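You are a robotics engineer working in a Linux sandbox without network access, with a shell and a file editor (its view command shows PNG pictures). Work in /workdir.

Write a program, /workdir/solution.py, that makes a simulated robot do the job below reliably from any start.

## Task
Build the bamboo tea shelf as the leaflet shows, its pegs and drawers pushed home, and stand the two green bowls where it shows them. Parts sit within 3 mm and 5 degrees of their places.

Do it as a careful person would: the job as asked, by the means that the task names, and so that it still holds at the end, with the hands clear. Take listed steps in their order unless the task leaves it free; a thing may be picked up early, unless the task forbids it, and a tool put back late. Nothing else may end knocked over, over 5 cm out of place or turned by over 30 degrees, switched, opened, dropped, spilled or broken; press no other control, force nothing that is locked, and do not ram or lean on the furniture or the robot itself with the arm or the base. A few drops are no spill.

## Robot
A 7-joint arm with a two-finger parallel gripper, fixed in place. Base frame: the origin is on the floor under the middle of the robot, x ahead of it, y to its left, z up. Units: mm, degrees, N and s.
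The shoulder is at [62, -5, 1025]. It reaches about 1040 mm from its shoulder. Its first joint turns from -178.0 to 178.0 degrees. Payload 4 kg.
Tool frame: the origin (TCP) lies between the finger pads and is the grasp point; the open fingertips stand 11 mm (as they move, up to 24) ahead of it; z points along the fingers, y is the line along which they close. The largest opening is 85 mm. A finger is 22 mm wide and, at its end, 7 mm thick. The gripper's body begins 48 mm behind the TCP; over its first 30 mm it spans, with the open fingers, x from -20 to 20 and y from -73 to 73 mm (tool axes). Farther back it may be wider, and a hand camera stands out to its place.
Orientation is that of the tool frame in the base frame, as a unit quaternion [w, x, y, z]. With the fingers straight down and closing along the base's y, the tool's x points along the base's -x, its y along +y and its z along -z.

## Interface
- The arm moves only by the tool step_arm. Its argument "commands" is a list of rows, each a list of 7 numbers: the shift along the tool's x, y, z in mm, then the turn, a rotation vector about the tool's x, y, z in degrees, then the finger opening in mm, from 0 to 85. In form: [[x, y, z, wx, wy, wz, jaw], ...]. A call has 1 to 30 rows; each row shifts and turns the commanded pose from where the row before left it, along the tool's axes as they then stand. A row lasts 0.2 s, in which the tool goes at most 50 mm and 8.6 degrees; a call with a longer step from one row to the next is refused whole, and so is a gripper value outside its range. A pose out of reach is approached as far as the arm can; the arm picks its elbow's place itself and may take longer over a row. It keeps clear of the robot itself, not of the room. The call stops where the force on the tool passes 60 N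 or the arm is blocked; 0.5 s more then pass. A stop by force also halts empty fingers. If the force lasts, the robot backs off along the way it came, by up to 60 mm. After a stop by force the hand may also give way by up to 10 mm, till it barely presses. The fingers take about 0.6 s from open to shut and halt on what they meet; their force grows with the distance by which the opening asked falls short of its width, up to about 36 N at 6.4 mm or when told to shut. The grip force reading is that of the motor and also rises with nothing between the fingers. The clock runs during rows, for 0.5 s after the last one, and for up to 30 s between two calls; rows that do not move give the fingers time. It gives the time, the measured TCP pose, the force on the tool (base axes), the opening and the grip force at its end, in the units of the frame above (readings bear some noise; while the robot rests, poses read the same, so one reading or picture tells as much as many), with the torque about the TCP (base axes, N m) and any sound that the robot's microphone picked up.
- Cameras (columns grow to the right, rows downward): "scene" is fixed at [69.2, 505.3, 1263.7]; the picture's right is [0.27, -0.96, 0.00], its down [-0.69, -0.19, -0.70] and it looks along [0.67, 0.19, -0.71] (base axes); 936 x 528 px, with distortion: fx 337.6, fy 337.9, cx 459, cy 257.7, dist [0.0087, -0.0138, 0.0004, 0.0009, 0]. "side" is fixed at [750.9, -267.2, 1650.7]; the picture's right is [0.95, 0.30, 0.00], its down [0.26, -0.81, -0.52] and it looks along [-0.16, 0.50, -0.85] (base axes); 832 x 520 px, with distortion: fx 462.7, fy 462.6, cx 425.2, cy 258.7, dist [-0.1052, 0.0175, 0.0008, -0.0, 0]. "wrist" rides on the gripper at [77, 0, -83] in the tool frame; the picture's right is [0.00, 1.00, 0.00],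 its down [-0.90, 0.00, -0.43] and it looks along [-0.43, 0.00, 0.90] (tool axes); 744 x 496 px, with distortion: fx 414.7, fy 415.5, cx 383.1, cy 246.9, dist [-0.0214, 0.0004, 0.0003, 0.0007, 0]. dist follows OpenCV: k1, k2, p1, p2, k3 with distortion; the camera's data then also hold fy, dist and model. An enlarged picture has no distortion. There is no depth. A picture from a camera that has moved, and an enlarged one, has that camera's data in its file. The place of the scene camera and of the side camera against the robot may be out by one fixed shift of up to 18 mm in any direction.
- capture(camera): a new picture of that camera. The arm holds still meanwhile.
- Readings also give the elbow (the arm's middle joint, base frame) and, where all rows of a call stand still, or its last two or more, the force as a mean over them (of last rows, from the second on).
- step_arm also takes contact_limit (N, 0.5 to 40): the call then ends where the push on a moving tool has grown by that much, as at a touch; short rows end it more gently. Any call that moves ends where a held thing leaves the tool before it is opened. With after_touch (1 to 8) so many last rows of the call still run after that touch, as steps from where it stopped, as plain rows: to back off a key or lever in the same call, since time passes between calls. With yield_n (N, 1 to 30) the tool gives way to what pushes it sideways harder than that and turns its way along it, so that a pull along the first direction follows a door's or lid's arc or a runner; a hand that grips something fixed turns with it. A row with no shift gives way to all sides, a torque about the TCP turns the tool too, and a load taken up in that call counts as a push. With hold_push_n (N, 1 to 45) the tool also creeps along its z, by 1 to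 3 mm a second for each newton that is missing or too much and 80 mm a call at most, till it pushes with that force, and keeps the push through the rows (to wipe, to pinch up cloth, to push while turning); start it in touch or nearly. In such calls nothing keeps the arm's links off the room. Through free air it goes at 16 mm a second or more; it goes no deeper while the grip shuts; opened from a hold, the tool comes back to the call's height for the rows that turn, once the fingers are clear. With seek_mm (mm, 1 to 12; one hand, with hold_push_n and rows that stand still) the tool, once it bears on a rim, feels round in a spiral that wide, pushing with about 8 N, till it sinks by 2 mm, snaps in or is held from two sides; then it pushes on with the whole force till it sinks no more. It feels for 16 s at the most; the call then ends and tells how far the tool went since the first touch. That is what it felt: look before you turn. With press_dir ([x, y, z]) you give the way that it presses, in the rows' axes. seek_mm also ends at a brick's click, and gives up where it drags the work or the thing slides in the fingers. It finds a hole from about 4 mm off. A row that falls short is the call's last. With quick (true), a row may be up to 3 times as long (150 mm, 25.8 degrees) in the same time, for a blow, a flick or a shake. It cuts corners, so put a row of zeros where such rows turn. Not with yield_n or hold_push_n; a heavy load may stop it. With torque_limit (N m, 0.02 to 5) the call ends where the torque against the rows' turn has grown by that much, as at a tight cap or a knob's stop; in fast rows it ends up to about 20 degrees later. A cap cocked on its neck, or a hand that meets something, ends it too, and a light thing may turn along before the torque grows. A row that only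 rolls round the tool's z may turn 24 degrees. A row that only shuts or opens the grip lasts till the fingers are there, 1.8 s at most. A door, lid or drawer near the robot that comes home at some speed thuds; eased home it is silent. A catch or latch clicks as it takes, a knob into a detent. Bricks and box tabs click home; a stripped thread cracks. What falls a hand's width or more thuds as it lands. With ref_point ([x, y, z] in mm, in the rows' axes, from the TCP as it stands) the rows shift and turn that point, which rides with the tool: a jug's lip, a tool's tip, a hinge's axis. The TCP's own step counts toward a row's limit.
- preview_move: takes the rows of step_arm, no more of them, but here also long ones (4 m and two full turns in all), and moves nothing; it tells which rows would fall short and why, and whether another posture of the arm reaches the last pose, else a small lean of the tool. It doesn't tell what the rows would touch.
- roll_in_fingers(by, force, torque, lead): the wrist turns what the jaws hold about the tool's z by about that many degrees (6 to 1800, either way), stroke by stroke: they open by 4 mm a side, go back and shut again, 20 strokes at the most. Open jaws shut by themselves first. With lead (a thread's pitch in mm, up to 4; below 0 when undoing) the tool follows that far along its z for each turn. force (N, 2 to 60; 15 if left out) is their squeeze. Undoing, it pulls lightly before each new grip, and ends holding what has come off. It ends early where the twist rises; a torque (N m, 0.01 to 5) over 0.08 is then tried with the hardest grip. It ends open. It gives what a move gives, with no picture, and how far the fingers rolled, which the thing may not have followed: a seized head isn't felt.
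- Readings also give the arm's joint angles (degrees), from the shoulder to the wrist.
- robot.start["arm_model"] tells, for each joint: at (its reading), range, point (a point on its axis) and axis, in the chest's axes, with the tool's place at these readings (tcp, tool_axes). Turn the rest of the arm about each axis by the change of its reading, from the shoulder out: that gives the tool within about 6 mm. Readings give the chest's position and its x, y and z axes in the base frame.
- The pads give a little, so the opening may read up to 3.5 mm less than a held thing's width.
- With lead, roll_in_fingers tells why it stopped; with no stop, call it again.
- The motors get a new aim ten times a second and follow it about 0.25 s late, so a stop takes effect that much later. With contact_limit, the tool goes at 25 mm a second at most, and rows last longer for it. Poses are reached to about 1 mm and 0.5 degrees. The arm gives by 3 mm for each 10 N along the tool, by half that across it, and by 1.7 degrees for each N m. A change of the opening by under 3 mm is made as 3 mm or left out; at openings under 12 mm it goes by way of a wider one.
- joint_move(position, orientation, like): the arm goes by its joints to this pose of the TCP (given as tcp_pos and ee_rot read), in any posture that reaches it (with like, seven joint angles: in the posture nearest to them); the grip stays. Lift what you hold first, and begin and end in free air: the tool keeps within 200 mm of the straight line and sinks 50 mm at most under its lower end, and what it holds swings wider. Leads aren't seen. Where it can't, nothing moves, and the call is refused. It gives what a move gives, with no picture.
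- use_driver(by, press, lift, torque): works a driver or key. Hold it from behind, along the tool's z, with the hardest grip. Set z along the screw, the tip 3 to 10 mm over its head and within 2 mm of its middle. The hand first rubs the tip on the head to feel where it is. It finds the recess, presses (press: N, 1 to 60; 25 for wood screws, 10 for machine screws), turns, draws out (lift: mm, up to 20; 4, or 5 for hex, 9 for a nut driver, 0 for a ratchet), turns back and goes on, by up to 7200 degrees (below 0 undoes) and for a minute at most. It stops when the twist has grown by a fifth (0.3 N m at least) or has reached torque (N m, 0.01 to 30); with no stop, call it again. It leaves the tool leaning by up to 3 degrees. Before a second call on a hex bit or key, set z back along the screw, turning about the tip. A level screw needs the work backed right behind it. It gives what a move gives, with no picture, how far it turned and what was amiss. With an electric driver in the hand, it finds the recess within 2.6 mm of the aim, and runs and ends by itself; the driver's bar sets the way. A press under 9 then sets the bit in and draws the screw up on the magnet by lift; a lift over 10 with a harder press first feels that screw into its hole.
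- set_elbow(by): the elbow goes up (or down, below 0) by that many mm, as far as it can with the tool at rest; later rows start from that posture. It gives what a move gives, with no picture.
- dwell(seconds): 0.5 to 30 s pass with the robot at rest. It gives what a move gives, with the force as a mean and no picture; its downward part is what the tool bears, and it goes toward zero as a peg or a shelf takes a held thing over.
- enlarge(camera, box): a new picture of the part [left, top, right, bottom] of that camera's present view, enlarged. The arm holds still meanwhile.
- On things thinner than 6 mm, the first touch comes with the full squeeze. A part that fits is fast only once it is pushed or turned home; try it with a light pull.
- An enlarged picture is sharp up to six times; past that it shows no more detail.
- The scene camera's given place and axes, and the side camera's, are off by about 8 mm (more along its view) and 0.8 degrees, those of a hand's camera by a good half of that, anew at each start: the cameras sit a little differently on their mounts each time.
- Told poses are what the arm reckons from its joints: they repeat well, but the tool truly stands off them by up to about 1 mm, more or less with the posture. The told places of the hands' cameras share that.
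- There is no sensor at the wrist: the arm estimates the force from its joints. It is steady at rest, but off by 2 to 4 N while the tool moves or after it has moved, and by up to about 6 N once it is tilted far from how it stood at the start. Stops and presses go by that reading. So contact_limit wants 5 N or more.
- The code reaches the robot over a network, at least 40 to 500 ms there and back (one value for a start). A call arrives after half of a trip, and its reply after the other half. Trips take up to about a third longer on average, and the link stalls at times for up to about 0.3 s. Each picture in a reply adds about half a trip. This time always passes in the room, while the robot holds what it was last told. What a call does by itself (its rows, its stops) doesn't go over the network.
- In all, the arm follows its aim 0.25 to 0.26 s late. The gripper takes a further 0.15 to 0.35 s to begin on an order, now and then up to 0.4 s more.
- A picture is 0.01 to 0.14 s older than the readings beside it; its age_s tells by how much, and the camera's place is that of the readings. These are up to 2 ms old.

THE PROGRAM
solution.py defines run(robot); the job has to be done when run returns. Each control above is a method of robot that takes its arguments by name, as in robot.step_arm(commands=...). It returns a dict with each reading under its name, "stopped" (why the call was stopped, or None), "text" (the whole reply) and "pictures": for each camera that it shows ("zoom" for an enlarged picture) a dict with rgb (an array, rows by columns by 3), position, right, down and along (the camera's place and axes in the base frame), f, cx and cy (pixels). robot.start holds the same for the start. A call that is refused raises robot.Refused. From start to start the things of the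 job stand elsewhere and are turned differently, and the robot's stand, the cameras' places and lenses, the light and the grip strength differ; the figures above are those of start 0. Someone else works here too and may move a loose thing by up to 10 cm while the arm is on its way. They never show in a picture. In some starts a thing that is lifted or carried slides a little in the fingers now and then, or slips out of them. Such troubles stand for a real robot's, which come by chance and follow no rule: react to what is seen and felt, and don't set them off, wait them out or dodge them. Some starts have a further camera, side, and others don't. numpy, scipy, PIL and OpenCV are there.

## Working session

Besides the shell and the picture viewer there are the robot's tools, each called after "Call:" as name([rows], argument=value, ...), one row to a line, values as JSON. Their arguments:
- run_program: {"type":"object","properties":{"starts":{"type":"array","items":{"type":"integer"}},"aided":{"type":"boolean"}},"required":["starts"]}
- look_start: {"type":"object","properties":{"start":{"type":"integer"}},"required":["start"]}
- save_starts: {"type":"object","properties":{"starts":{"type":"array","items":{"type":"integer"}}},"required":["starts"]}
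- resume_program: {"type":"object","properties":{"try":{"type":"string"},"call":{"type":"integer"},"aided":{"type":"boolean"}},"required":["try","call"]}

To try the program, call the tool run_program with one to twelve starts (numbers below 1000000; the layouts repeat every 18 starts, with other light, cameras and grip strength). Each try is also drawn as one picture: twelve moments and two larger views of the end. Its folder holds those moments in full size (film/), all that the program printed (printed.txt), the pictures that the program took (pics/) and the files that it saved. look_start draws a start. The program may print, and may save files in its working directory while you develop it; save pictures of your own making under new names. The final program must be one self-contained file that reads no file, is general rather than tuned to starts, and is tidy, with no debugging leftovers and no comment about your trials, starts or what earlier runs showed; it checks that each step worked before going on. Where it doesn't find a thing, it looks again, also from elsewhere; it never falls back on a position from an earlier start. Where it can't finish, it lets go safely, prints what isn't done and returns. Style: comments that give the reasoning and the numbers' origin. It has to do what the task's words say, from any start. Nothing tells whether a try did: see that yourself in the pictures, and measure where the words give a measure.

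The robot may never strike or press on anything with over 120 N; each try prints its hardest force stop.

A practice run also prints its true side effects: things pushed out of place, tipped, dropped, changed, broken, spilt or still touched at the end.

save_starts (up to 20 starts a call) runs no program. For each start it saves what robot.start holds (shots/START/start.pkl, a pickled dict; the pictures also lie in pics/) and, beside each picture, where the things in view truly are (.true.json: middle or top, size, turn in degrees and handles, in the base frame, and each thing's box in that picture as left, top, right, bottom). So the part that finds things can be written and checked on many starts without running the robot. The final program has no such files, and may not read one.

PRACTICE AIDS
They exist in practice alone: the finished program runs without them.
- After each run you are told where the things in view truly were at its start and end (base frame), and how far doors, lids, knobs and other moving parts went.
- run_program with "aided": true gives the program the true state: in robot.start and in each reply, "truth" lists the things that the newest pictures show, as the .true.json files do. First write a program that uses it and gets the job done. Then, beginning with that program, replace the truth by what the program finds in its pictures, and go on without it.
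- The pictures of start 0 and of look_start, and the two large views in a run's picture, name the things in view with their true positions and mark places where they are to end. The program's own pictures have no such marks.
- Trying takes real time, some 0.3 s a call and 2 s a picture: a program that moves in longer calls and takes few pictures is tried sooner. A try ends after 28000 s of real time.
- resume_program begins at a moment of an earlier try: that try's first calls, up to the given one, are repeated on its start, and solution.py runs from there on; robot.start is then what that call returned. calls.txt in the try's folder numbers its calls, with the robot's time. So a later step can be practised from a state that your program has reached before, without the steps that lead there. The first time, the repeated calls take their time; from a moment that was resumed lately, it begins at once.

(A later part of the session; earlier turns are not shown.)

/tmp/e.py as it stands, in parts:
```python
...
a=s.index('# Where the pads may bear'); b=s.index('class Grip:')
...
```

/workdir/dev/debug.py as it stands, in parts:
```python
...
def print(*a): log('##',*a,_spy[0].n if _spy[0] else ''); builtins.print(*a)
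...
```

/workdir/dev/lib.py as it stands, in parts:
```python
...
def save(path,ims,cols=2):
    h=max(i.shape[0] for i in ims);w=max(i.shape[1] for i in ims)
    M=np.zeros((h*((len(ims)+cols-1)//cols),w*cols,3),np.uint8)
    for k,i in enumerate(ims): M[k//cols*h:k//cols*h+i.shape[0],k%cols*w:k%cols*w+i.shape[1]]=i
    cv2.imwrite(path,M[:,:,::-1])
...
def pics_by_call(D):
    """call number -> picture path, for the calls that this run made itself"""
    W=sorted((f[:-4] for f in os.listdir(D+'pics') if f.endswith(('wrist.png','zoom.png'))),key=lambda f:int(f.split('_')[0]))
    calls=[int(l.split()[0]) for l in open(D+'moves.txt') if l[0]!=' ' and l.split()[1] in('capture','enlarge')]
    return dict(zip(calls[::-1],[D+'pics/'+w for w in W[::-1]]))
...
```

Call:
run_program(starts=[33,34,29,30,32,28], aided=true)

```text
start 33: the program ran to its end; ended at 1061 s after 661 calls; force stops 0; side effects: none; picture: runs/030_start33/film.png
truly, at the start (base frame, mm): shelf plinth middle [490.0, 309.0, 745.0], turned -43.0 degrees; short upright middle [260.0, 501.0, 770.0], turned -45.0 degrees; short upright middle [293.0, 468.0, 770.0], turned -45.0 degrees; short upright middle [325.0, 436.0, 770.0], turned -45.0 degrees; tall upright middle [195.0, 566.0, 793.0], turned -45.0 degrees; tall upright middle [228.0, 533.0, 793.0], turned -45.0 degrees; long shelf board middle [645.0, 126.0, 751.0], turned 42.0 degrees; short shelf board middle [670.0, 31.0, 751.0], turned 42.0 degrees; locking peg middle [209.0, 451.0, 746.0], turned -13.0 degrees; small tea drawer middle [720.0, -117.0, 759.0], turned 118.0 degrees; locking peg middle [196.0, 372.0, 746.0], turned -129.0 degrees; small tea drawer middle [857.0, 140.0, 757.0], turned -131.0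 degrees; celadon tea bowl middle [287.0, 605.0, 754.0], turned -45.0 degrees; celadon tea bowl middle [426.0, 615.0, 746.0], turned 31.0 degrees
truly, at the end (base frame, mm): shelf plinth middle [490.0, 309.0, 745.0], turned -43.0 degrees; short upright middle [581.0, 238.0, 772.0], turned 137.0 degrees; short upright middle [497.0, 317.0, 772.0], turned 137.0 degrees; short upright middle [413.0, 396.0, 772.0], turned 137.0 degrees; tall upright middle [519.0, 297.0, 849.0], turned -43.0 degrees; tall upright middle [431.0, 379.0, 850.0], turned -43.0 degrees; long shelf board middle [497.0, 317.0, 799.0], turned -43.0 degrees; short shelf board middle [475.0, 338.0, 879.0], turned 137.0 degrees; locking peg middle [389.0, 421.0, 739.0], turned 30.0 degrees; small tea drawer middle [720.0, -117.0, 759.0], turned 118.0 degrees; locking peg middle [433.0, 377.0, 893.0], turned -43.0 degrees; small tea drawer middle [857.0, 140.0, 757.0], turned -131.0 degrees; celadon tea bowl middle [287.0, 605.0, 754.0], turned -45.0 degrees; celadon tea bowl middle [426.0, 615.0, 746.0], turned 31.0 degrees; shelf leaflet middle [713.0, 503.0, 863.0], turned -51.0 degrees; first shelf parts board middle [253.0, 494.0, 739.0], turned -45.0 degrees
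Trouble: the part left the fingers.
The short upright has slipped out of the fingers.
Trouble: the part left the fingers.
The long board has slipped out of the fingers.
Trouble: the part left the fingers.
The tall upright has slipped out of the fingers.
Trouble: the part left the fingers.
The short board has slipped out of the fingers.
Trouble: the part left the fingers.
The peg has slipped out of the fingers.
Trouble: the part left the fingers.
The peg has slipped out of the fingers.
Trouble: no peg can be taken.
Trouble: no peg can be taken.
Trouble: no peg can be taken.
Not done: peg, drawer, drawer, bowl, bowl.

start 34: the program ran to its end; ended at 1541 s after 816 calls; force stops 0; side effects: none; picture: runs/030_start34/film.png
truly, at the start (base frame, mm): shelf plinth middle [467.0, -57.0, 745.0], turned -89.0 degrees; short upright middle [438.0, 270.0, 770.0], turned -90.0 degrees; short upright middle [438.0, 224.0, 770.0], turned -90.0 degrees; short upright middle [438.0, 178.0, 770.0], turned -90.0 degrees; tall upright middle [438.0, 362.0, 793.0], turned -90.0 degrees; tall upright middle [438.0, 316.0, 793.0], turned -90.0 degrees; long shelf board middle [438.0, -260.0, 751.0], turned -2.0 degrees; short shelf board middle [391.0, -347.0, 751.0], turned -2.0 degrees; locking peg middle [287.0, 322.0, 746.0], turned 107.0 degrees; small tea drawer middle [393.0, -476.0, 759.0], turned 155.0 degrees; locking peg middle [288.0, 110.0, 738.0], turned -141.0 degrees; small tea drawer middle [565.0, -370.0, 759.0], turned -126.0 degrees; celadon tea bowl middle [583.0, 307.0, 751.0], turned 37.0 degrees; celadon tea bowl middle [635.0, 182.0, 746.0], turned 6.0 degrees; first shelf parts board middle [428.0, 270.0, 739.0], turned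 -90.0 degrees
truly, at the end (base frame, mm): shelf plinth middle [467.0, -57.0, 745.0], turned -89.0 degrees; short upright middle [480.0, -172.0, 772.0], turned 92.0 degrees; short upright middle [477.0, -57.0, 772.0], turned -89.0 degrees; short upright middle [474.0, 58.0, 772.0], turned 91.0 degrees; tall upright middle [475.0, 33.0, 849.0], turned -88.0 degrees; tall upright middle [479.0, -87.0, 849.0], turned -89.0 degrees; long shelf board middle [478.0, -57.0, 799.0], turned -89.0 degrees; short shelf board middle [477.0, -27.0, 879.0], turned -88.0 degrees; locking peg middle [475.0, 30.0, 892.0], turned -88.0 degrees; small tea drawer middle [468.0, 0.0, 771.0], turned -89.0 degrees; locking peg middle [479.0, -84.0, 892.0], turned 91.0 degrees; small tea drawer middle [470.0, -114.0, 771.0], turned -89.0 degrees; celadon tea bowl middle [481.0, -145.0, 820.0], turned 125.0 degrees; celadon tea bowl middle [477.0, -27.0, 900.0], turned 39.0 degrees; shelf leaflet middle [776.0, -86.0, 863.0], turned -99.0 degrees
Trouble: the part left the fingers.
The tall upright has slipped out of the fingers.
Trouble: the part left the fingers.
The short board has slipped out of the fingers.
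Trouble: the part left the fingers.
The peg has slipped out of the fingers.
Trouble: the part left the fingers.
The bowl has slipped out of the fingers.
Trouble: the fingers met something on the way to the bowl.
The tea shelf is built and the bowls stand on it.

start 29: the program ran to its end; ended at 648 s after 417 calls; force stops 0; side effects: none; picture: runs/030_start29/film.png
truly, at the start (base frame, mm): shelf plinth middle [519.0, -74.0, 745.0], turned -87.0 degrees; short upright middle [488.0, 220.0, 770.0], turned -90.0 degrees; short upright middle [488.0, 174.0, 770.0], turned -90.0 degrees; short upright middle [488.0, 128.0, 770.0], turned -90.0 degrees; tall upright middle [488.0, 312.0, 793.0], turned -90.0 degrees; tall upright middle [488.0, 266.0, 793.0], turned -90.0 degrees; long shelf board middle [435.0, -304.0, 751.0], turned 7.0 degrees; short shelf board middle [401.0, -397.0, 751.0], turned 7.0 degrees; locking peg middle [333.0, 241.0, 746.0], turned 124.0 degrees; small tea drawer middle [441.0, -543.0, 758.0], turned -19.0 degrees; locking peg middle [380.0, 115.0, 746.0], turned 65.0 degrees; small tea drawer middle [678.0, -478.0, 751.0], turned 88.0 degrees; celadon tea bowl middle [705.0, 282.0, 746.0], turned 15.0 degrees; celadon tea bowl middle [568.0, 221.0, 754.0], turned -18.0 degrees; second shelf parts board middle [446.0, -395.0, 738.0], turned -83.0 degrees
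truly, at the end (base frame, mm): shelf plinth middle [519.0, -74.0, 745.0], turned -86.0 degrees; short upright middle [529.0, -73.0, 772.0], turned 94.0 degrees; short upright middle [536.0, -188.0, 772.0], turned -87.0 degrees; short upright middle [403.0, 31.0, 758.0], turned -86.0 degrees; tall upright middle [488.0, 312.0, 793.0], turned -90.0 degrees; tall upright middle [488.0, 266.0, 793.0], turned -90.0 degrees; long shelf board middle [435.0, -304.0, 751.0], turned 7.0 degrees; short shelf board middle [401.0, -397.0, 751.0], turned 7.0 degrees; locking peg middle [333.0, 241.0, 746.0], turned 124.0 degrees; small tea drawer middle [441.0, -543.0, 758.0], turned -19.0 degrees; locking peg middle [380.0, 115.0, 746.0], turned 65.0 degrees; small tea drawer middle [678.0, -478.0, 751.0], turned 88.0 degrees; celadon tea bowl middle [705.0, 282.0, 746.0], turned 15.0 degrees; celadon tea bowl middle [568.0, 221.0, 754.0], turned -18.0 degrees; first shelf parts board middle [478.0, 220.0, 739.0], turned -90.0 degrees; shelf leaflet middle [788.0, -15.0, 863.0], turned -82.0 degrees
Trouble: the short upright does not show in the fingers as it should.
Trouble: the part left the fingers.
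The short upright has slipped out of the fingers.
Trouble: the short upright, or something next to it, is not where it was.
Trouble: the short upright, or something next to it, is not where it was.
Trouble: the short upright, or something next to it, is not where it was.
Trouble: the short upright, or something next to it, is not where it was.
Trouble: the short upright, or something next to it, is not where it was.
Trouble: the short upright, or something next to it, is not where it was.
Trouble: the short upright, or something next to it, is not where it was.
Trouble: the short upright, or something next to it, is not where it was.
Trouble: the short upright, or something next to it, is not where it was.
Not done: short upright, long board, tall upright, tall upright, short board, peg, peg, drawer, drawer, bowl, bowl.

start 30: the program ran to its end; ended at 1390 s after 900 calls; force stops 0; side effects: none; picture: runs/030_start30/film.png
truly, at the start (base frame, mm): shelf plinth middle [471.0, -197.0, 745.0], turned -77.0 degrees; short upright middle [446.0, 120.0, 770.0], turned -88.0 degrees; short upright middle [448.0, 74.0, 770.0], turned -88.0 degrees; short upright middle [450.0, 28.0, 770.0], turned -88.0 degrees; tall upright middle [443.0, 212.0, 793.0], turned -88.0 degrees; tall upright middle [445.0, 166.0, 793.0], turned -88.0 degrees; long shelf board middle [428.0, -403.0, 751.0], turned 0.0 degrees; short shelf board middle [383.0, -491.0, 751.0], turned 0.0 degrees; locking peg middle [325.0, 152.0, 746.0], turned -51.0 degrees; small tea drawer middle [377.0, -651.0, 755.0], turned 3.0 degrees; locking peg middle [349.0, -82.0, 738.0], turned 140.0 degrees; small tea drawer middle [712.0, -523.0, 751.0], turned 97.0 degrees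; celadon tea bowl middle [540.0, 217.0, 754.0], turned -170.0 degrees; celadon tea bowl middle [571.0, 38.0, 754.0], turned -88.0 degrees; second shelf parts board middle [428.0, -495.0, 738.0], turned -90.0 degrees; shelf leaflet middle [752.0, -217.0, 863.0], turned -89.0 degrees
truly, at the end (base frame, mm): shelf plinth middle [471.0, -197.0, 745.0], turned -77.0 degrees; short upright middle [481.0, -195.0, 772.0], turned 103.0 degrees; short upright middle [507.0, -308.0, 772.0], turned -77.0 degrees; short upright middle [456.0, -83.0, 772.0], turned -77.0 degrees; tall upright middle [462.0, -108.0, 849.0], turned 103.0 degrees; tall upright middle [488.0, -224.0, 849.0], turned 103.0 degrees; long shelf board middle [482.0, -195.0, 799.0], turned -77.0 degrees; short shelf board middle [475.0, -166.0, 879.0], turned 103.0 degrees; locking peg middle [488.0, -221.0, 892.0], turned 103.0 degrees; small tea drawer middle [460.0, -141.0, 771.0], turned -77.0 degrees; locking peg middle [463.0, -110.0, 892.0], turned -78.0 degrees; small tea drawer middle [485.0, -253.0, 771.0], turned -77.0 degrees; celadon tea bowl middle [476.0, -166.0, 900.0], turned -30.0 degrees; celadon tea bowl middle [501.0, -280.0, 820.0], turned 46.0 degrees; shelf leaflet middle [752.0, -217.0, 863.0], turned -89.0 degrees
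Trouble: the part left the fingers.
The tall upright has slipped out of the fingers.
Trouble: the part left the fingers.
The short board has slipped out of the fingers.
Trouble: the part left the fingers.
The peg has slipped out of the fingers.
Trouble: the part left the fingers.
The bowl has slipped out of the fingers.
The tea shelf is built and the bowls stand on it.

start 32: the program ran to its end; ended at 754 s after 485 calls; force stops 0; side effects: none; picture: runs/030_start32/film.png
truly, at the start (base frame, mm): shelf plinth middle [511.0, -201.0, 745.0], turned -91.0 degrees; short upright middle [488.0, 120.0, 770.0], turned -90.0 degrees; short upright middle [488.0, 74.0, 770.0], turned -90.0 degrees; short upright middle [488.0, 28.0, 770.0], turned -90.0 degrees; tall upright middle [488.0, 212.0, 793.0], turned -90.0 degrees; tall upright middle [488.0, 166.0, 793.0], turned -90.0 degrees; long shelf board middle [478.0, -403.0, 751.0], turned 0.0 degrees; short shelf board middle [433.0, -491.0, 751.0], turned 0.0 degrees; locking peg middle [338.0, 155.0, 746.0], turned -147.0 degrees; small tea drawer middle [338.0, -608.0, 759.0], turned -17.0 degrees; locking peg middle [379.0, -46.0, 738.0], turned 53.0 degrees; small tea drawer middle [742.0, -474.0, 751.0], turned 84.0 degrees; celadon tea bowl middle [560.0, 143.0, 754.0], turned 101.0 degrees; celadon tea bowl middle [641.0, 43.0, 746.0], turned -24.0 degrees; second shelf parts board middle [478.0, -495.0, 738.0], turned -90.0 degrees
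truly, at the end (base frame, mm): shelf plinth middle [511.0, -201.0, 745.0], turned -91.0 degrees; short upright middle [521.0, -202.0, 772.0], turned -91.0 degrees; short upright middle [518.0, -317.0, 772.0], turned -91.0 degrees; short upright middle [523.0, -87.0, 772.0], turned 89.0 degrees; tall upright middle [522.0, -112.0, 849.0], turned 88.0 degrees; tall upright middle [519.0, -232.0, 850.0], turned 89.0 degrees; long shelf board middle [520.0, -202.0, 799.0], turned -91.0 degrees; short shelf board middle [521.0, -172.0, 879.0], turned -91.0 degrees; locking peg middle [488.0, -46.0, 737.0], turned 12.0 degrees; small tea drawer middle [338.0, -608.0, 759.0], turned -17.0 degrees; locking peg middle [522.0, -115.0, 892.0], turned -92.0 degrees; small tea drawer middle [742.0, -474.0, 751.0], turned 84.0 degrees; celadon tea bowl middle [560.0, 143.0, 754.0], turned 101.0 degrees; celadon tea bowl middle [641.0, 43.0, 746.0], turned -24.0 degrees; shelf leaflet middle [789.0, -151.0, 863.0], turned -91.0 degrees; first shelf parts board middle [478.0, 120.0, 739.0], turned -90.0 degrees
Trouble: the part left the fingers.
The short upright has slipped out of the fingers.
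Trouble: the part left the fingers.
The peg has slipped out of the fingers.
Trouble: no peg can be taken.
Trouble: no peg can be taken.
Trouble: no peg can be taken.
Not done: peg, drawer, drawer, bowl, bowl.

start 28: the program ran to its end; ended at 2656 s after 1283 calls; force stops 0; side effects: none; picture: runs/030_start28/film.png
truly, at the start (base frame, mm): shelf plinth middle [518.0, -192.0, 745.0], turned -81.0 degrees; short upright middle [488.0, 120.0, 770.0], turned -90.0 degrees; short upright middle [488.0, 74.0, 770.0], turned -90.0 degrees; short upright middle [488.0, 28.0, 770.0], turned -90.0 degrees; tall upright middle [488.0, 212.0, 793.0], turned -90.0 degrees; tall upright middle [488.0, 166.0, 793.0], turned -90.0 degrees; long shelf board middle [475.0, -412.0, 751.0], turned 4.0 degrees; short shelf board middle [436.0, -503.0, 751.0], turned 4.0 degrees; locking peg middle [344.0, 184.0, 746.0], turned 179.0 degrees; small tea drawer middle [351.0, -629.0, 759.0], turned -149.0 degrees; locking peg middle [351.0, -42.0, 738.0], turned 27.0 degrees; small tea drawer middle [627.0, -517.0, 760.0], turned -51.0 degrees; celadon tea bowl middle [674.0, 197.0, 746.0], turned -99.0 degrees; celadon tea bowl middle [604.0, 18.0, 754.0], turned 108.0 degrees; second shelf parts board middle [481.0, -504.0, 738.0], turned -86.0 degrees
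truly, at the end (base frame, mm): shelf plinth middle [518.0, -192.0, 745.0], turned -81.0 degrees; short upright middle [529.0, -190.0, 772.0], turned 99.0 degrees; short upright middle [547.0, -304.0, 772.0], turned -81.0 degrees; short upright middle [511.0, -77.0, 772.0], turned 99.0 degrees; tall upright middle [515.0, -101.0, 849.0], turned -81.0 degrees; tall upright middle [534.0, -220.0, 849.0], turned -81.0 degrees; long shelf board middle [529.0, -190.0, 799.0], turned -81.0 degrees; short shelf board middle [525.0, -161.0, 879.0], turned 99.0 degrees; locking peg middle [534.0, -217.0, 892.0], turned 99.0 degrees; small tea drawer middle [512.0, -135.0, 771.0], turned -81.0 degrees; locking peg middle [516.0, -103.0, 893.0], turned -81.0 degrees; small tea drawer middle [530.0, -249.0, 771.0], turned -81.0 degrees; celadon tea bowl middle [674.0, 197.0, 746.0], turned -99.0 degrees; celadon tea bowl middle [523.0, -224.0, 920.0], turned 127.0 degrees; shelf leaflet middle [765.0, -145.0, 863.0], turned -90.0 degrees
Trouble: the part left the fingers.
The short upright has slipped out of the fingers.
Trouble: the part left the fingers.
The tall upright has slipped out of the fingers.
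Trouble: the part left the fingers.
The peg has slipped out of the fingers.
Trouble: no peg could be taken.
Trouble: no peg could be taken.
Trouble: the part left the fingers.
The bowl has slipped out of the fingers.
Trouble: the hand finds no room to push.
Trouble: the hand finds no room to push.
Trouble: the hand finds no room to push.
Trouble: the hand finds no room to push.
Trouble: the hand finds no room to push.
Trouble: the hand finds no room to push.
Trouble: the hand finds no room to push.
Trouble: the hand finds no room to push.
Not done: peg, bowl, bowl.
```

```bash
cd /workdir; for s in 33 32; do echo == $s; grep -E "DROP|##|SEARCH|PICK|INSPECT|after insp|STEP" runs/030_start$s/log.txt | cut -c1-200 | tail -22; done; echo == 29;  grep -E "DROP|##|SEARCH|PICK|INSPECT|after insp|STEP|FOLLOW|PUT" runs/030_start29/log.txt | cut -c1-200 | head -32
```

```text
== 33
  PICK peg [196. 373. 746.] cost 0.3 grip [-12.   0.  28.] 16 [ 1. -0.  0.] lean 1 0 498
STEP 8 peg 574 t 624
  PICK peg [221. 455. 746.] cost 1.2 grip [-4.  0. 29.] 16 [ 0.9  0.  -0.3] lean 20 20 574
DROP row 11 of 26 [388. 377. 966.] 593
## Trouble: the part left the fingers. 593
## The peg has slipped out of the fingers. 594
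INSPECT 594
  SEARCH 615 [('peg', np.float64(0.85), (array([390., 422., 738.]), 2))]
  after inspect: done [0, 1, 2, 3, 4, 5, 6, 7] lost []
STEP 8 peg 615 t 660
## Trouble: no peg can be taken. 615
INSPECT 616
  SEARCH 637 [('peg', np.float64(0.82), (array([390., 422., 739.]), 2))]
  after inspect: done [0, 1, 2, 3, 4, 5, 6, 7] lost []
STEP 8 peg 637 t 734
## Trouble: no peg can be taken. 637
INSPECT 638
  SEARCH 659 [('peg', np.float64(0.82), (array([390., 422., 738.]), 2))]
  after inspect: done [0, 1, 2, 3, 4, 5, 6, 7] lost []
STEP 8 peg 659 t 796
## Trouble: no peg can be taken. 659
## Not done: peg, drawer, drawer, bowl, bowl. 661
== 32
  PICK peg [378. -46. 738.] cost -0.1 grip [-12.   0.  28.] 16 [ 1. -0.  0.] lean 1 0 322
STEP 8 peg 396 t 463
  PICK peg [336. 155. 746.] cost 0.8 grip [-12.   0.  28.] 16 [ 1. -0.  0.] lean 2 0 396
DROP row 12 of 48 [507.   4. 961.] 417
## Trouble: the part left the fingers. 417
## The peg has slipped out of the fingers. 418
INSPECT 418
  SEARCH 439 [('peg', np.float64(0.83), (array([488., -46., 736.]), 91))]
  after inspect: done [0, 1, 2, 3, 4, 5, 6, 7] lost []
STEP 8 peg 439 t 503
## Trouble: no peg can be taken. 439
INSPECT 440
  SEARCH 461 [('peg', np.float64(0.77), (array([488., -46., 736.]), 91))]
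  after inspect: done [0, 1, 2, 3, 4, 5, 6, 7] lost []
STEP 8 peg 461 t 559
## Trouble: no peg can be taken. 461
INSPECT 462
  SEARCH 483 [('peg', np.float64(0.8), (array([488., -46., 737.]), 90))]
  after inspect: done [0, 1, 2, 3, 4, 5, 6, 7] lost []
STEP 8 peg 483 t 615
## Trouble: no peg can be taken. 483
## Not done: peg, drawer, drawer, bowl, bowl. 485
== 29
DROPS {2: 0.87, 3: 0.51, 6: 0.47, 10: 0.7}
STEP 0 short upright 66 t 164
  PICK short upright [488. 174. 771.] cost -0.3 grip [-0.  0. 39.] 56 [-1.  0. -0.] lean 0 0 66
STEP 1 short upright 97 t 197
  PICK short upright [488. 219. 770.] cost -0.3 grip [-0.  0. 39.] 56 [-1.  0. -0.] lean 0 0 97
   FOLLOW short upright 0.59 [-2.8 -0.1 -5.7 -0.6 12.  -0.1] 115
   FOLLOW short upright 0.5 [ 0.  0.  0. -0.  0.  0.] 118
## Trouble: the short upright does not show in the fingers as it should. 118
   FOLLOW short upright 0.6 [ 1.6 -0.1 -2.7  0.3 -4.6 -0.2] 120
STEP 1 short upright 120 t 224
   FOLLOW short upright 0.72 [-0.8  0.1  1.4  0.1  1.2  0.1] 123
   FOLLOW short upright 0.59 [ 0.7 -0.1 -1.  -0.3 -1.1  0.2] 126
   FOLLOW short upright 1.0 [ 1.5  0.  -3.6  0.2 -7.1 -0.2] 129
STEP 2 short upright 144 t 245
  PICK short upright [488. 128. 771.] cost -0.3 grip [-0.  0. 39.] 56 [-1.  0. -0.] lean 0 0 144
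DROP row 6 of 7 [462.  38. 886.] 159
## Trouble: the part left the fingers. 159
## The short upright has slipped out of the fingers. 160
INSPECT 160
  SEARCH 182 [('short upright', np.float64(0.72), (array([405.,  31., 757.]), 5))]
  after inspect: done [0, 1] lost []
STEP 2 short upright 182 t 274
  PICK short upright [405.  31. 757.] cost -0.3 grip [-0.  0. 39.] 56 [-1.  0. -0.] lean 5 0 182
## Trouble: the short upright, or something next to it, is not where it was. 188
INSPECT 189
  SEARCH 210 [('short upright', np.float64(0.72), (array([403.,  31., 757.]), 14))]
  after inspect: done [0, 1] lost []
STEP 2 short upright 210 t 299
  PICK short upright [403.  31. 757.] cost -0.2 grip [-0.  0. 39.] 56 [-1.  0. -0.] lean 14 0 210
## Trouble: the short upright, or something next to it, is not where it was. 216
INSPECT 217
  SEARCH 238 [('short upright', np.float64(0.72), (array([403.,  31., 756.]), 14))]
```

```bash
cd /workdir && echo == 28; grep -E "DROP|##|SEARCH|PICK|INSPECT|after insp|STEP|FOLLOW|PUT|MEASURE" runs/030_start28/log.txt | cut -c1-200 | sed -n '/STEP 7/,$p' | head -70
```

```text
== 28
STEP 7 peg 405 t 477
  PICK peg [343. 185. 745.] cost 0.2 grip [-12.   0.  28.] 16 [ 1. -0.  0.] lean 3 0 405
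DROP row 26 of 46 [465. -15. 916.] 425
## Trouble: the part left the fingers. 425
## The peg has slipped out of the fingers. 426
INSPECT 426
   MEASURE short board [-0.2  0.4 -0.4  0.6 -0.2  0. ]
  SEARCH 447 [('peg', np.float64(0.9), (array([448., -47., 736.]), 90))]
  after inspect: done [0, 1, 2, 3, 4, 5, 6] lost []
STEP 7 peg 447 t 516
  PICK peg [448. -47. 736.] cost 1.8 grip [-17.  25.   8.] 17 [-0.9 -0.3  0. ] lean 12 12 447
  PICK peg [447. -49. 734.] cost 1.8 grip [-19.  20.   8.] 17 [ 0.9  0.5 -0. ] lean 22 22 455
  PICK peg [571. 120. 745.] cost 0.3 grip [-11.  19.   8.] 17 [-1.  -0.2  0. ] lean 3 3 478
  PICK peg [572. 120. 744.] cost 0.4 grip [-11.  19.   8.] 17 [-1.  -0.2  0. ] lean 3 3 501
  PICK peg [572. 120. 744.] cost 0.5 grip [-11.  19.   8.] 17 [-1.  -0.2  0. ] lean 3 3 524
  PICK peg [572. 119. 743.] cost 0.6 grip [-11.  19.   8.] 17 [-1.  -0.2  0. ] lean 3 3 547
## Trouble: no peg could be taken. 570
INSPECT 571
   MEASURE short board [-0.2  0.4 -0.4  0.7 -0.1  0. ]
  after inspect: done [0, 1, 2, 3, 4, 5, 6] lost []
STEP 7 peg 580 t 899
  PICK peg [352. -42. 738.] cost 1.1 grip [-4.  0. 29.] 16 [ 0.9  0.  -0.3] lean 19 20 580
   MEASURE peg [-14.1   0.5  -0.2   0.5   0.2  -0.3]
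   MEASURE peg [ 0.2  0.2 -0.6  0.   0.1 -0.1]
STEP 8 peg 654 t 1024
  PICK peg [571. 120. 743.] cost 1.4 grip [-11.  19.   8.] 17 [ 1.   0.2 -0. ] lean 3 3 654
  PICK peg [571. 119. 742.] cost 0.7 grip [-11.  19.   8.] 17 [-1.  -0.2  0. ] lean 3 3 678
  PICK peg [570. 118. 745.] cost 0.9 grip [-7. 19.  8.] 17 [-1.  0.  0.] lean 3 3 687
  PICK peg [572. 120. 744.] cost 0.7 grip [-7. 23.  8.] 17 [-1.  0.  0.] lean 3 3 709
  PICK peg [572. 119. 744.] cost 0.7 grip [-7. 23.  8.] 17 [-1.  0.  0.] lean 3 3 732
  PICK peg [572. 119. 744.] cost 0.7 grip [-7. 23.  8.] 17 [-1.  0.  0.] lean 3 3 755
## Trouble: no peg could be taken. 778
INSPECT 779
   MEASURE peg [ 0.1  0.3 -0.7  0.3 -0.8 -0.6]
  after inspect: done [0, 1, 2, 3, 4, 5, 6, 7] lost []
STEP 8 peg 788 t 1358
  PICK peg [572. 120. 744.] cost 0.7 grip [-7. 23.  8.] 17 [ 1. -0.  0.] lean 3 3 788
  PICK peg [571. 119. 744.] cost 0.9 grip [-7. 19.  8.] 17 [-1.  0.  0.] lean 3 3 812
  PICK peg [571. 120. 744.] cost 0.7 grip [-7. 23.  8.] 17 [ 1. -0.  0.] lean 3 3 835
  PICK peg [571. 121. 746.] cost 12.0 grip [13. 17.  8.] 17 [-0.6  0.8  0. ] lean 50 40 858
  PICK peg [571. 119. 762.] cost 6.0 grip [17.  0. 23.] 16 [-0.5  0.   0.9] lean 30 60 883
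  PICK peg [571. 119. 746.] cost -0.2 grip [-12.   0.  28.] 16 [ 1. -0.  0.] lean 3 0 906
   MEASURE peg [-15.8  -1.   -0.2  -0.4   0.4   2.7]
   MEASURE peg [-0.6 -0.7 -0.3 -0.1  0.7 -0.1]
STEP 9 drawer 982 t 1698
  PICK drawer [ 351. -630.  756.] cost 1.9 grip [  0. -48.  40.] 14 [-0.   0.9  0.3] lean 20 20 982
   MEASURE drawer [  0.6 -39.2  -2.5   0.4  -0.   -0.2]
   MEASURE drawer [ 0.7  0.2  0.8  0.  -1.1 -0.4]
STEP 10 drawer 1032 t 1767
  PICK drawer [ 628. -517.  758.] cost 1.5 grip [-33. -26.  47.] 5 [ 0.9 -0.   0.3] lean 17 20 1032
  PICK drawer [572. 120. 757.] cost 0.4 grip [50. -9. 48.] 3.5 [ 0.  1. -0.] lean 3 0 1053
   FOLLOW drawer 0.92 [-0.2 -2.3 -2.8  1.4  0.   0.1] 1079
   MEASURE drawer [ -0.1 -37.2  -2.6   0.2   0.1   0.3]
   MEASURE drawer [-0.1 -0.2  1.  -0.4 -0.4 -0.2]
STEP 11 bowl 1103 t 1861
  PICK bowl [605.  18. 755.] cost -0.3 grip [-0.  0. 39.] 49.5 [-1.  0. -0.] lean 0 0 1103
DROP row 11 of 17 [ 500. -262.  985.] 1119
## Trouble: the part left the fingers. 1119
## The bowl has slipped out of the fingers. 1120
INSPECT 1120
   MEASURE peg [-1.2  0.  -0.8 -0.  -1.  -0.4]
   MEASURE peg None
   MEASURE drawer [0.4 0.2 0.6 0.2 0.  0.1]
   MEASURE drawer [-0.5 -0.3  0.9 -0.6  0.4  0.1]
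  SEARCH 1141 [('bowl', np.float64(0.96), (array([ 523., -224.,  921.]), 0))]
  after inspect: done [0, 1, 2, 3, 4, 5, 6, 7, 9, 10] lost []
STEP 8 peg 1141 t 1907
   MEASURE peg [-0.3 -0.4  0.2 -0.9 -0.3  0.2]
## Trouble: the hand finds no room to push. 1148
INSPECT 1149
```

```bash
cd /workdir && ls runs/030_start33 runs/030_start29 | head -60; python3 - <<'E'
exec(open('/workdir/dev/lib.py').read())
ims=[]
for s,calls in ((33,(612,615)),(32,(436,439)),(29,(179,188))):
    D=f'/workdir/runs/030_start{s}/'; P=pics_by_call(D)
    for c in calls:
        c=max(k for k in P if k<=c); ims.append(cv2.imread(P[c]+'.png')[:,:,::-1])
save('/tmp/a.png',ims,2)
E
```

```text
runs/030_start29:
calls.txt
film
film.png
fits
log.txt
moves.txt
pics
printed.txt
solution.py
state0.pkl
state1.pkl
state2.pkl
state_i160.pkl
state_i189.pkl
state_i217.pkl
state_i245.pkl
state_i273.pkl
state_i301.pkl
state_i329.pkl
state_i358.pkl
state_i387.pkl
truths.pkl

runs/030_start33:
calls.txt
film
film.png
fits
log.txt
moves.txt
pics
printed.txt
solution.py
state0.pkl
state1.pkl
state2.pkl
state3.pkl
state4.pkl
state5.pkl
state6.pkl
state7.pkl
state8.pkl
state_i145.pkl
state_i238.pkl
state_i306.pkl
state_i407.pkl
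state_i477.pkl
state_i594.pkl
state_i616.pkl
state_i638.pkl
truths.pkl
```

View /tmp/a.png

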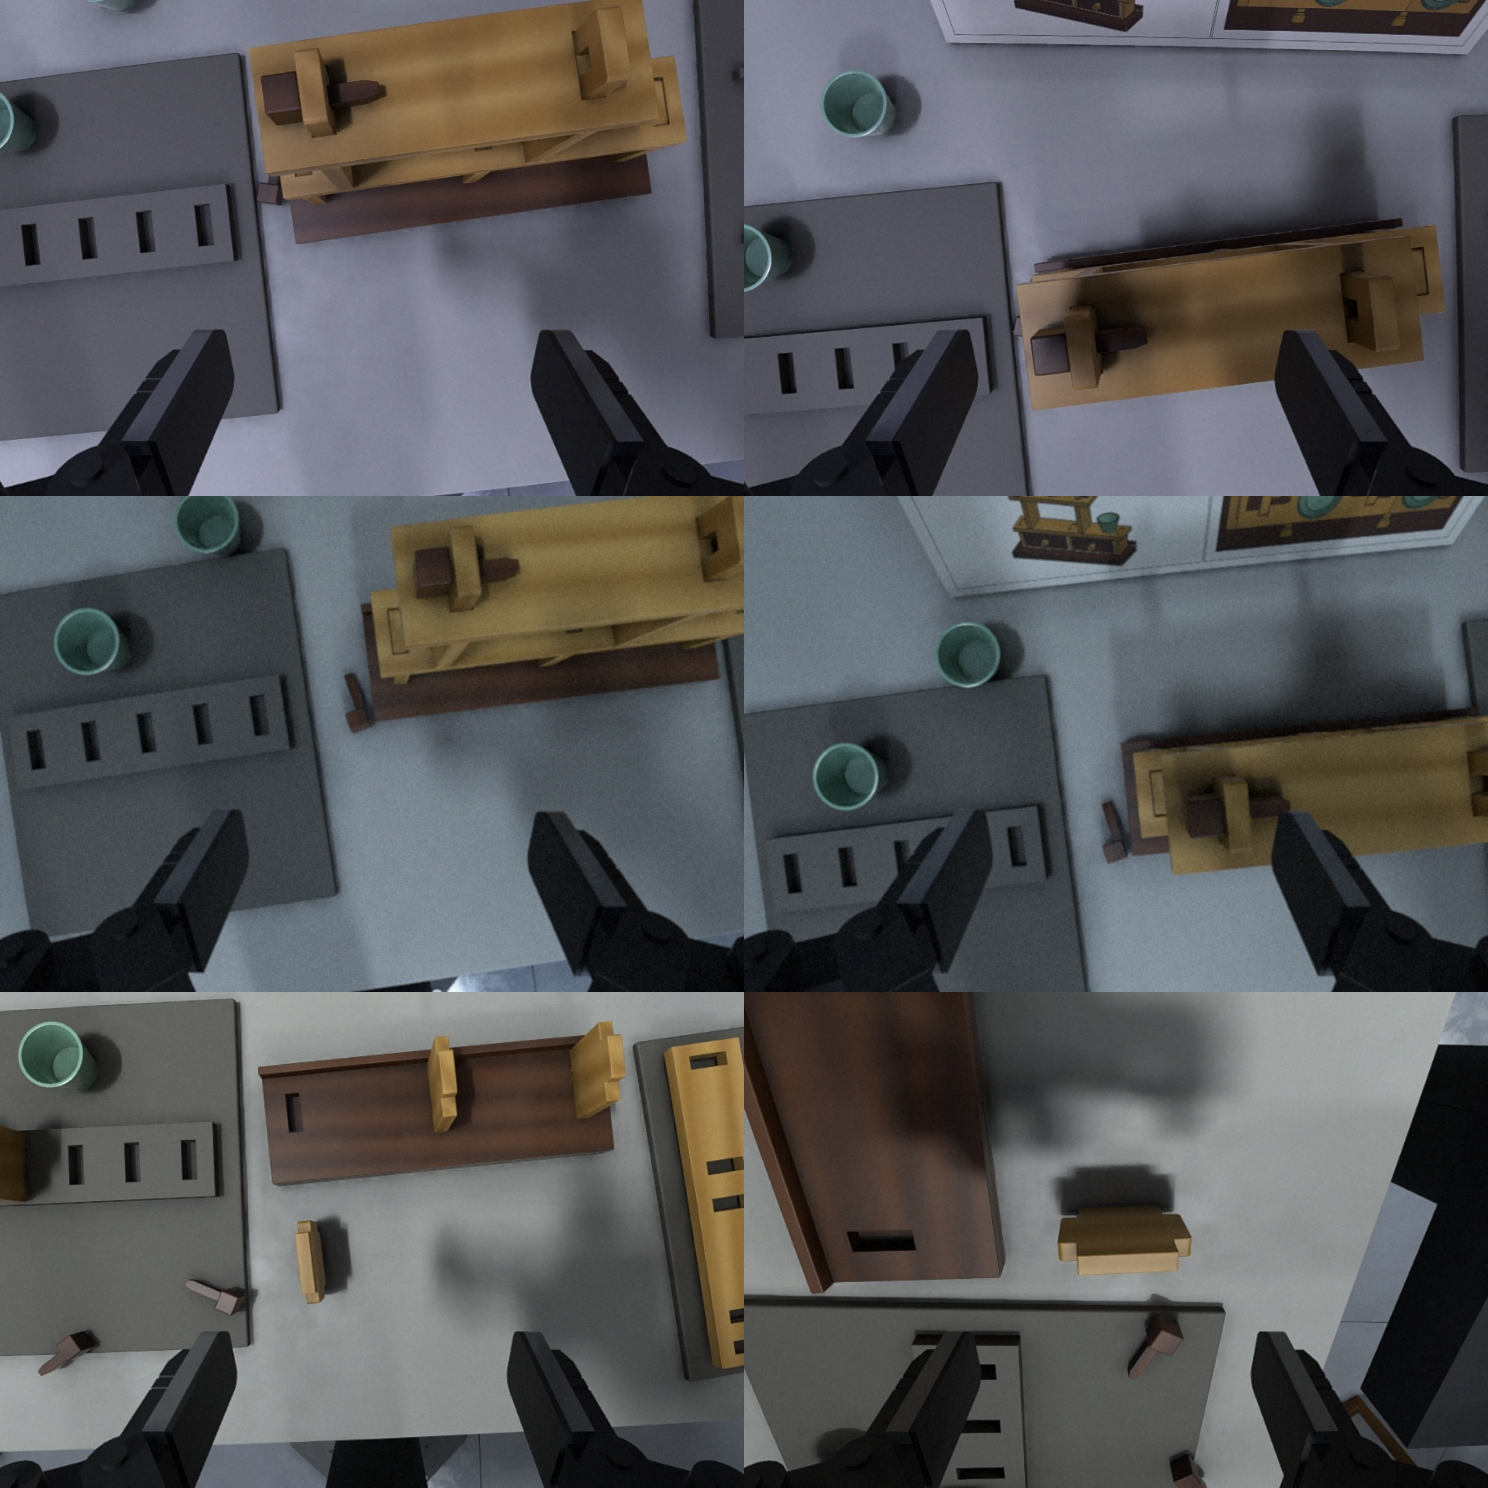

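```bash
cd /workdir && sed -n '/STEP 1 short/,/STEP 2/p' runs/030_start29/log.txt | grep -v refit | cut -c1-150 | awk 'NR<14 || /FOLLOW|way_left|MEAS/'; python3 - <<'E'
exec(open('/workdir/dev/lib.py').read())
ims=[]
D=f'/workdir/runs/030_start29/'; P=pics_by_call(D)
for c in (109,115,118,120,126,129):
    c=max(k for k in P if k<=c); ims.append(cv2.imread(P[c]+'.png')[:,:,::-1]); print(c)
save('/tmp/a.png',ims,2)
E
```

```text
STEP 1 short upright 97 t 197
  PICK short upright [488. 219. 770.] cost -0.3 grip [-0.  0. 39.] 56 [-1.  0. -0.] lean 0 0 97
   fit045 fitted tall_upright at [488.3 311.7 748.6] moved [ 0.6 -0.1 -0.  -0.1 -0.7  0.3] share 0.99 n 174 pic 101
   fit046 fitted tall_upright at [488.5 266.2 748.8] moved [-0.8 -0.   0.3 -0.4 -0.2  0.2] share 0.96 n 327 pic 101
   fit047 fitted short_upright at [488.8 220.3 748.1] moved [-1.   1.2  0.2  0.3 -0.3 -0.1] share 0.98 n 253 pic 101
   fit048 fitted short_upright at [488.5 128.  749.2] moved [-0.5  0.3  0.8  0.  -0.2 -0.3] share 1.00 n 161 pic 101
   fit049 fitted bowl at [568.2 221.  739.5] moved [-0.7  0.1 -0.1 -0.4  0.3 -1.2] share 0.92 n 257 pic 101
   fit050 fitted short_upright at [488.5 220.3 748.2] moved [-0.1 -0.3  0.1  0.  -0.  -0. ] share 0.98 n 253 pic 104
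   fit051 fit_held  at [488.4 221.2 776.8] moved [-0.5 -0.1 -0.  -0.2  0.1 -0.1] share 0.99 n 68 pic 108
   INWARD short upright [ 43. -25.  35.] 0.14 -> 0.0
   fit052 fit_held  at [468.6 -78.4 875. ] moved [ 0.  -0.1  1.4  0.1  2.1 -0.3] share 0.47 n 105 pic 115
   fit053 fit_held  at [468.7 -78.8 874.3] moved [-0.5 -0.   2.1  0.2  2.7 -0.4] share 0.49 n 105 pic 115
   fit054 fit_held  at [469.2 -81.4 870.1] moved [-3.   0.3  6.3  0.6 12.   0. ] share 0.59 n 109 pic 115
   FOLLOW short upright 0.59 [-2.8 -0.1 -5.7 -0.6 12.  -0.1] 115
   FOLLOW short upright 0.5 [ 0.  0.  0. -0.  0.  0.] 118
   FOLLOW short upright 0.6 [ 1.6 -0.1 -2.7  0.3 -4.6 -0.2] 120
   FOLLOW short upright 0.72 [-0.8  0.1  1.4  0.1  1.2  0.1] 123
   FOLLOW short upright 0.59 [ 0.7 -0.1 -1.  -0.3 -1.1  0.2] 126
   FOLLOW short upright 1.0 [ 1.5  0.  -3.6  0.2 -7.1 -0.2] 129
   way_left [-1.8  0.5  0.4 -0.   0.3  0.2] F [ 0.9 -0.7 -0.3]
   fit138 way_left short_upright at [528.6 -72.9 750.9] moved [ 0.1  0.1 -0.2 -0.2 -0.1 -0. ] share 0.97 n 126 pic 144
   MEASURE short upright [ 0.1  0.1 -0.2 -0.2 -0.1 -0. ]
108
115
118
120
126
129
```

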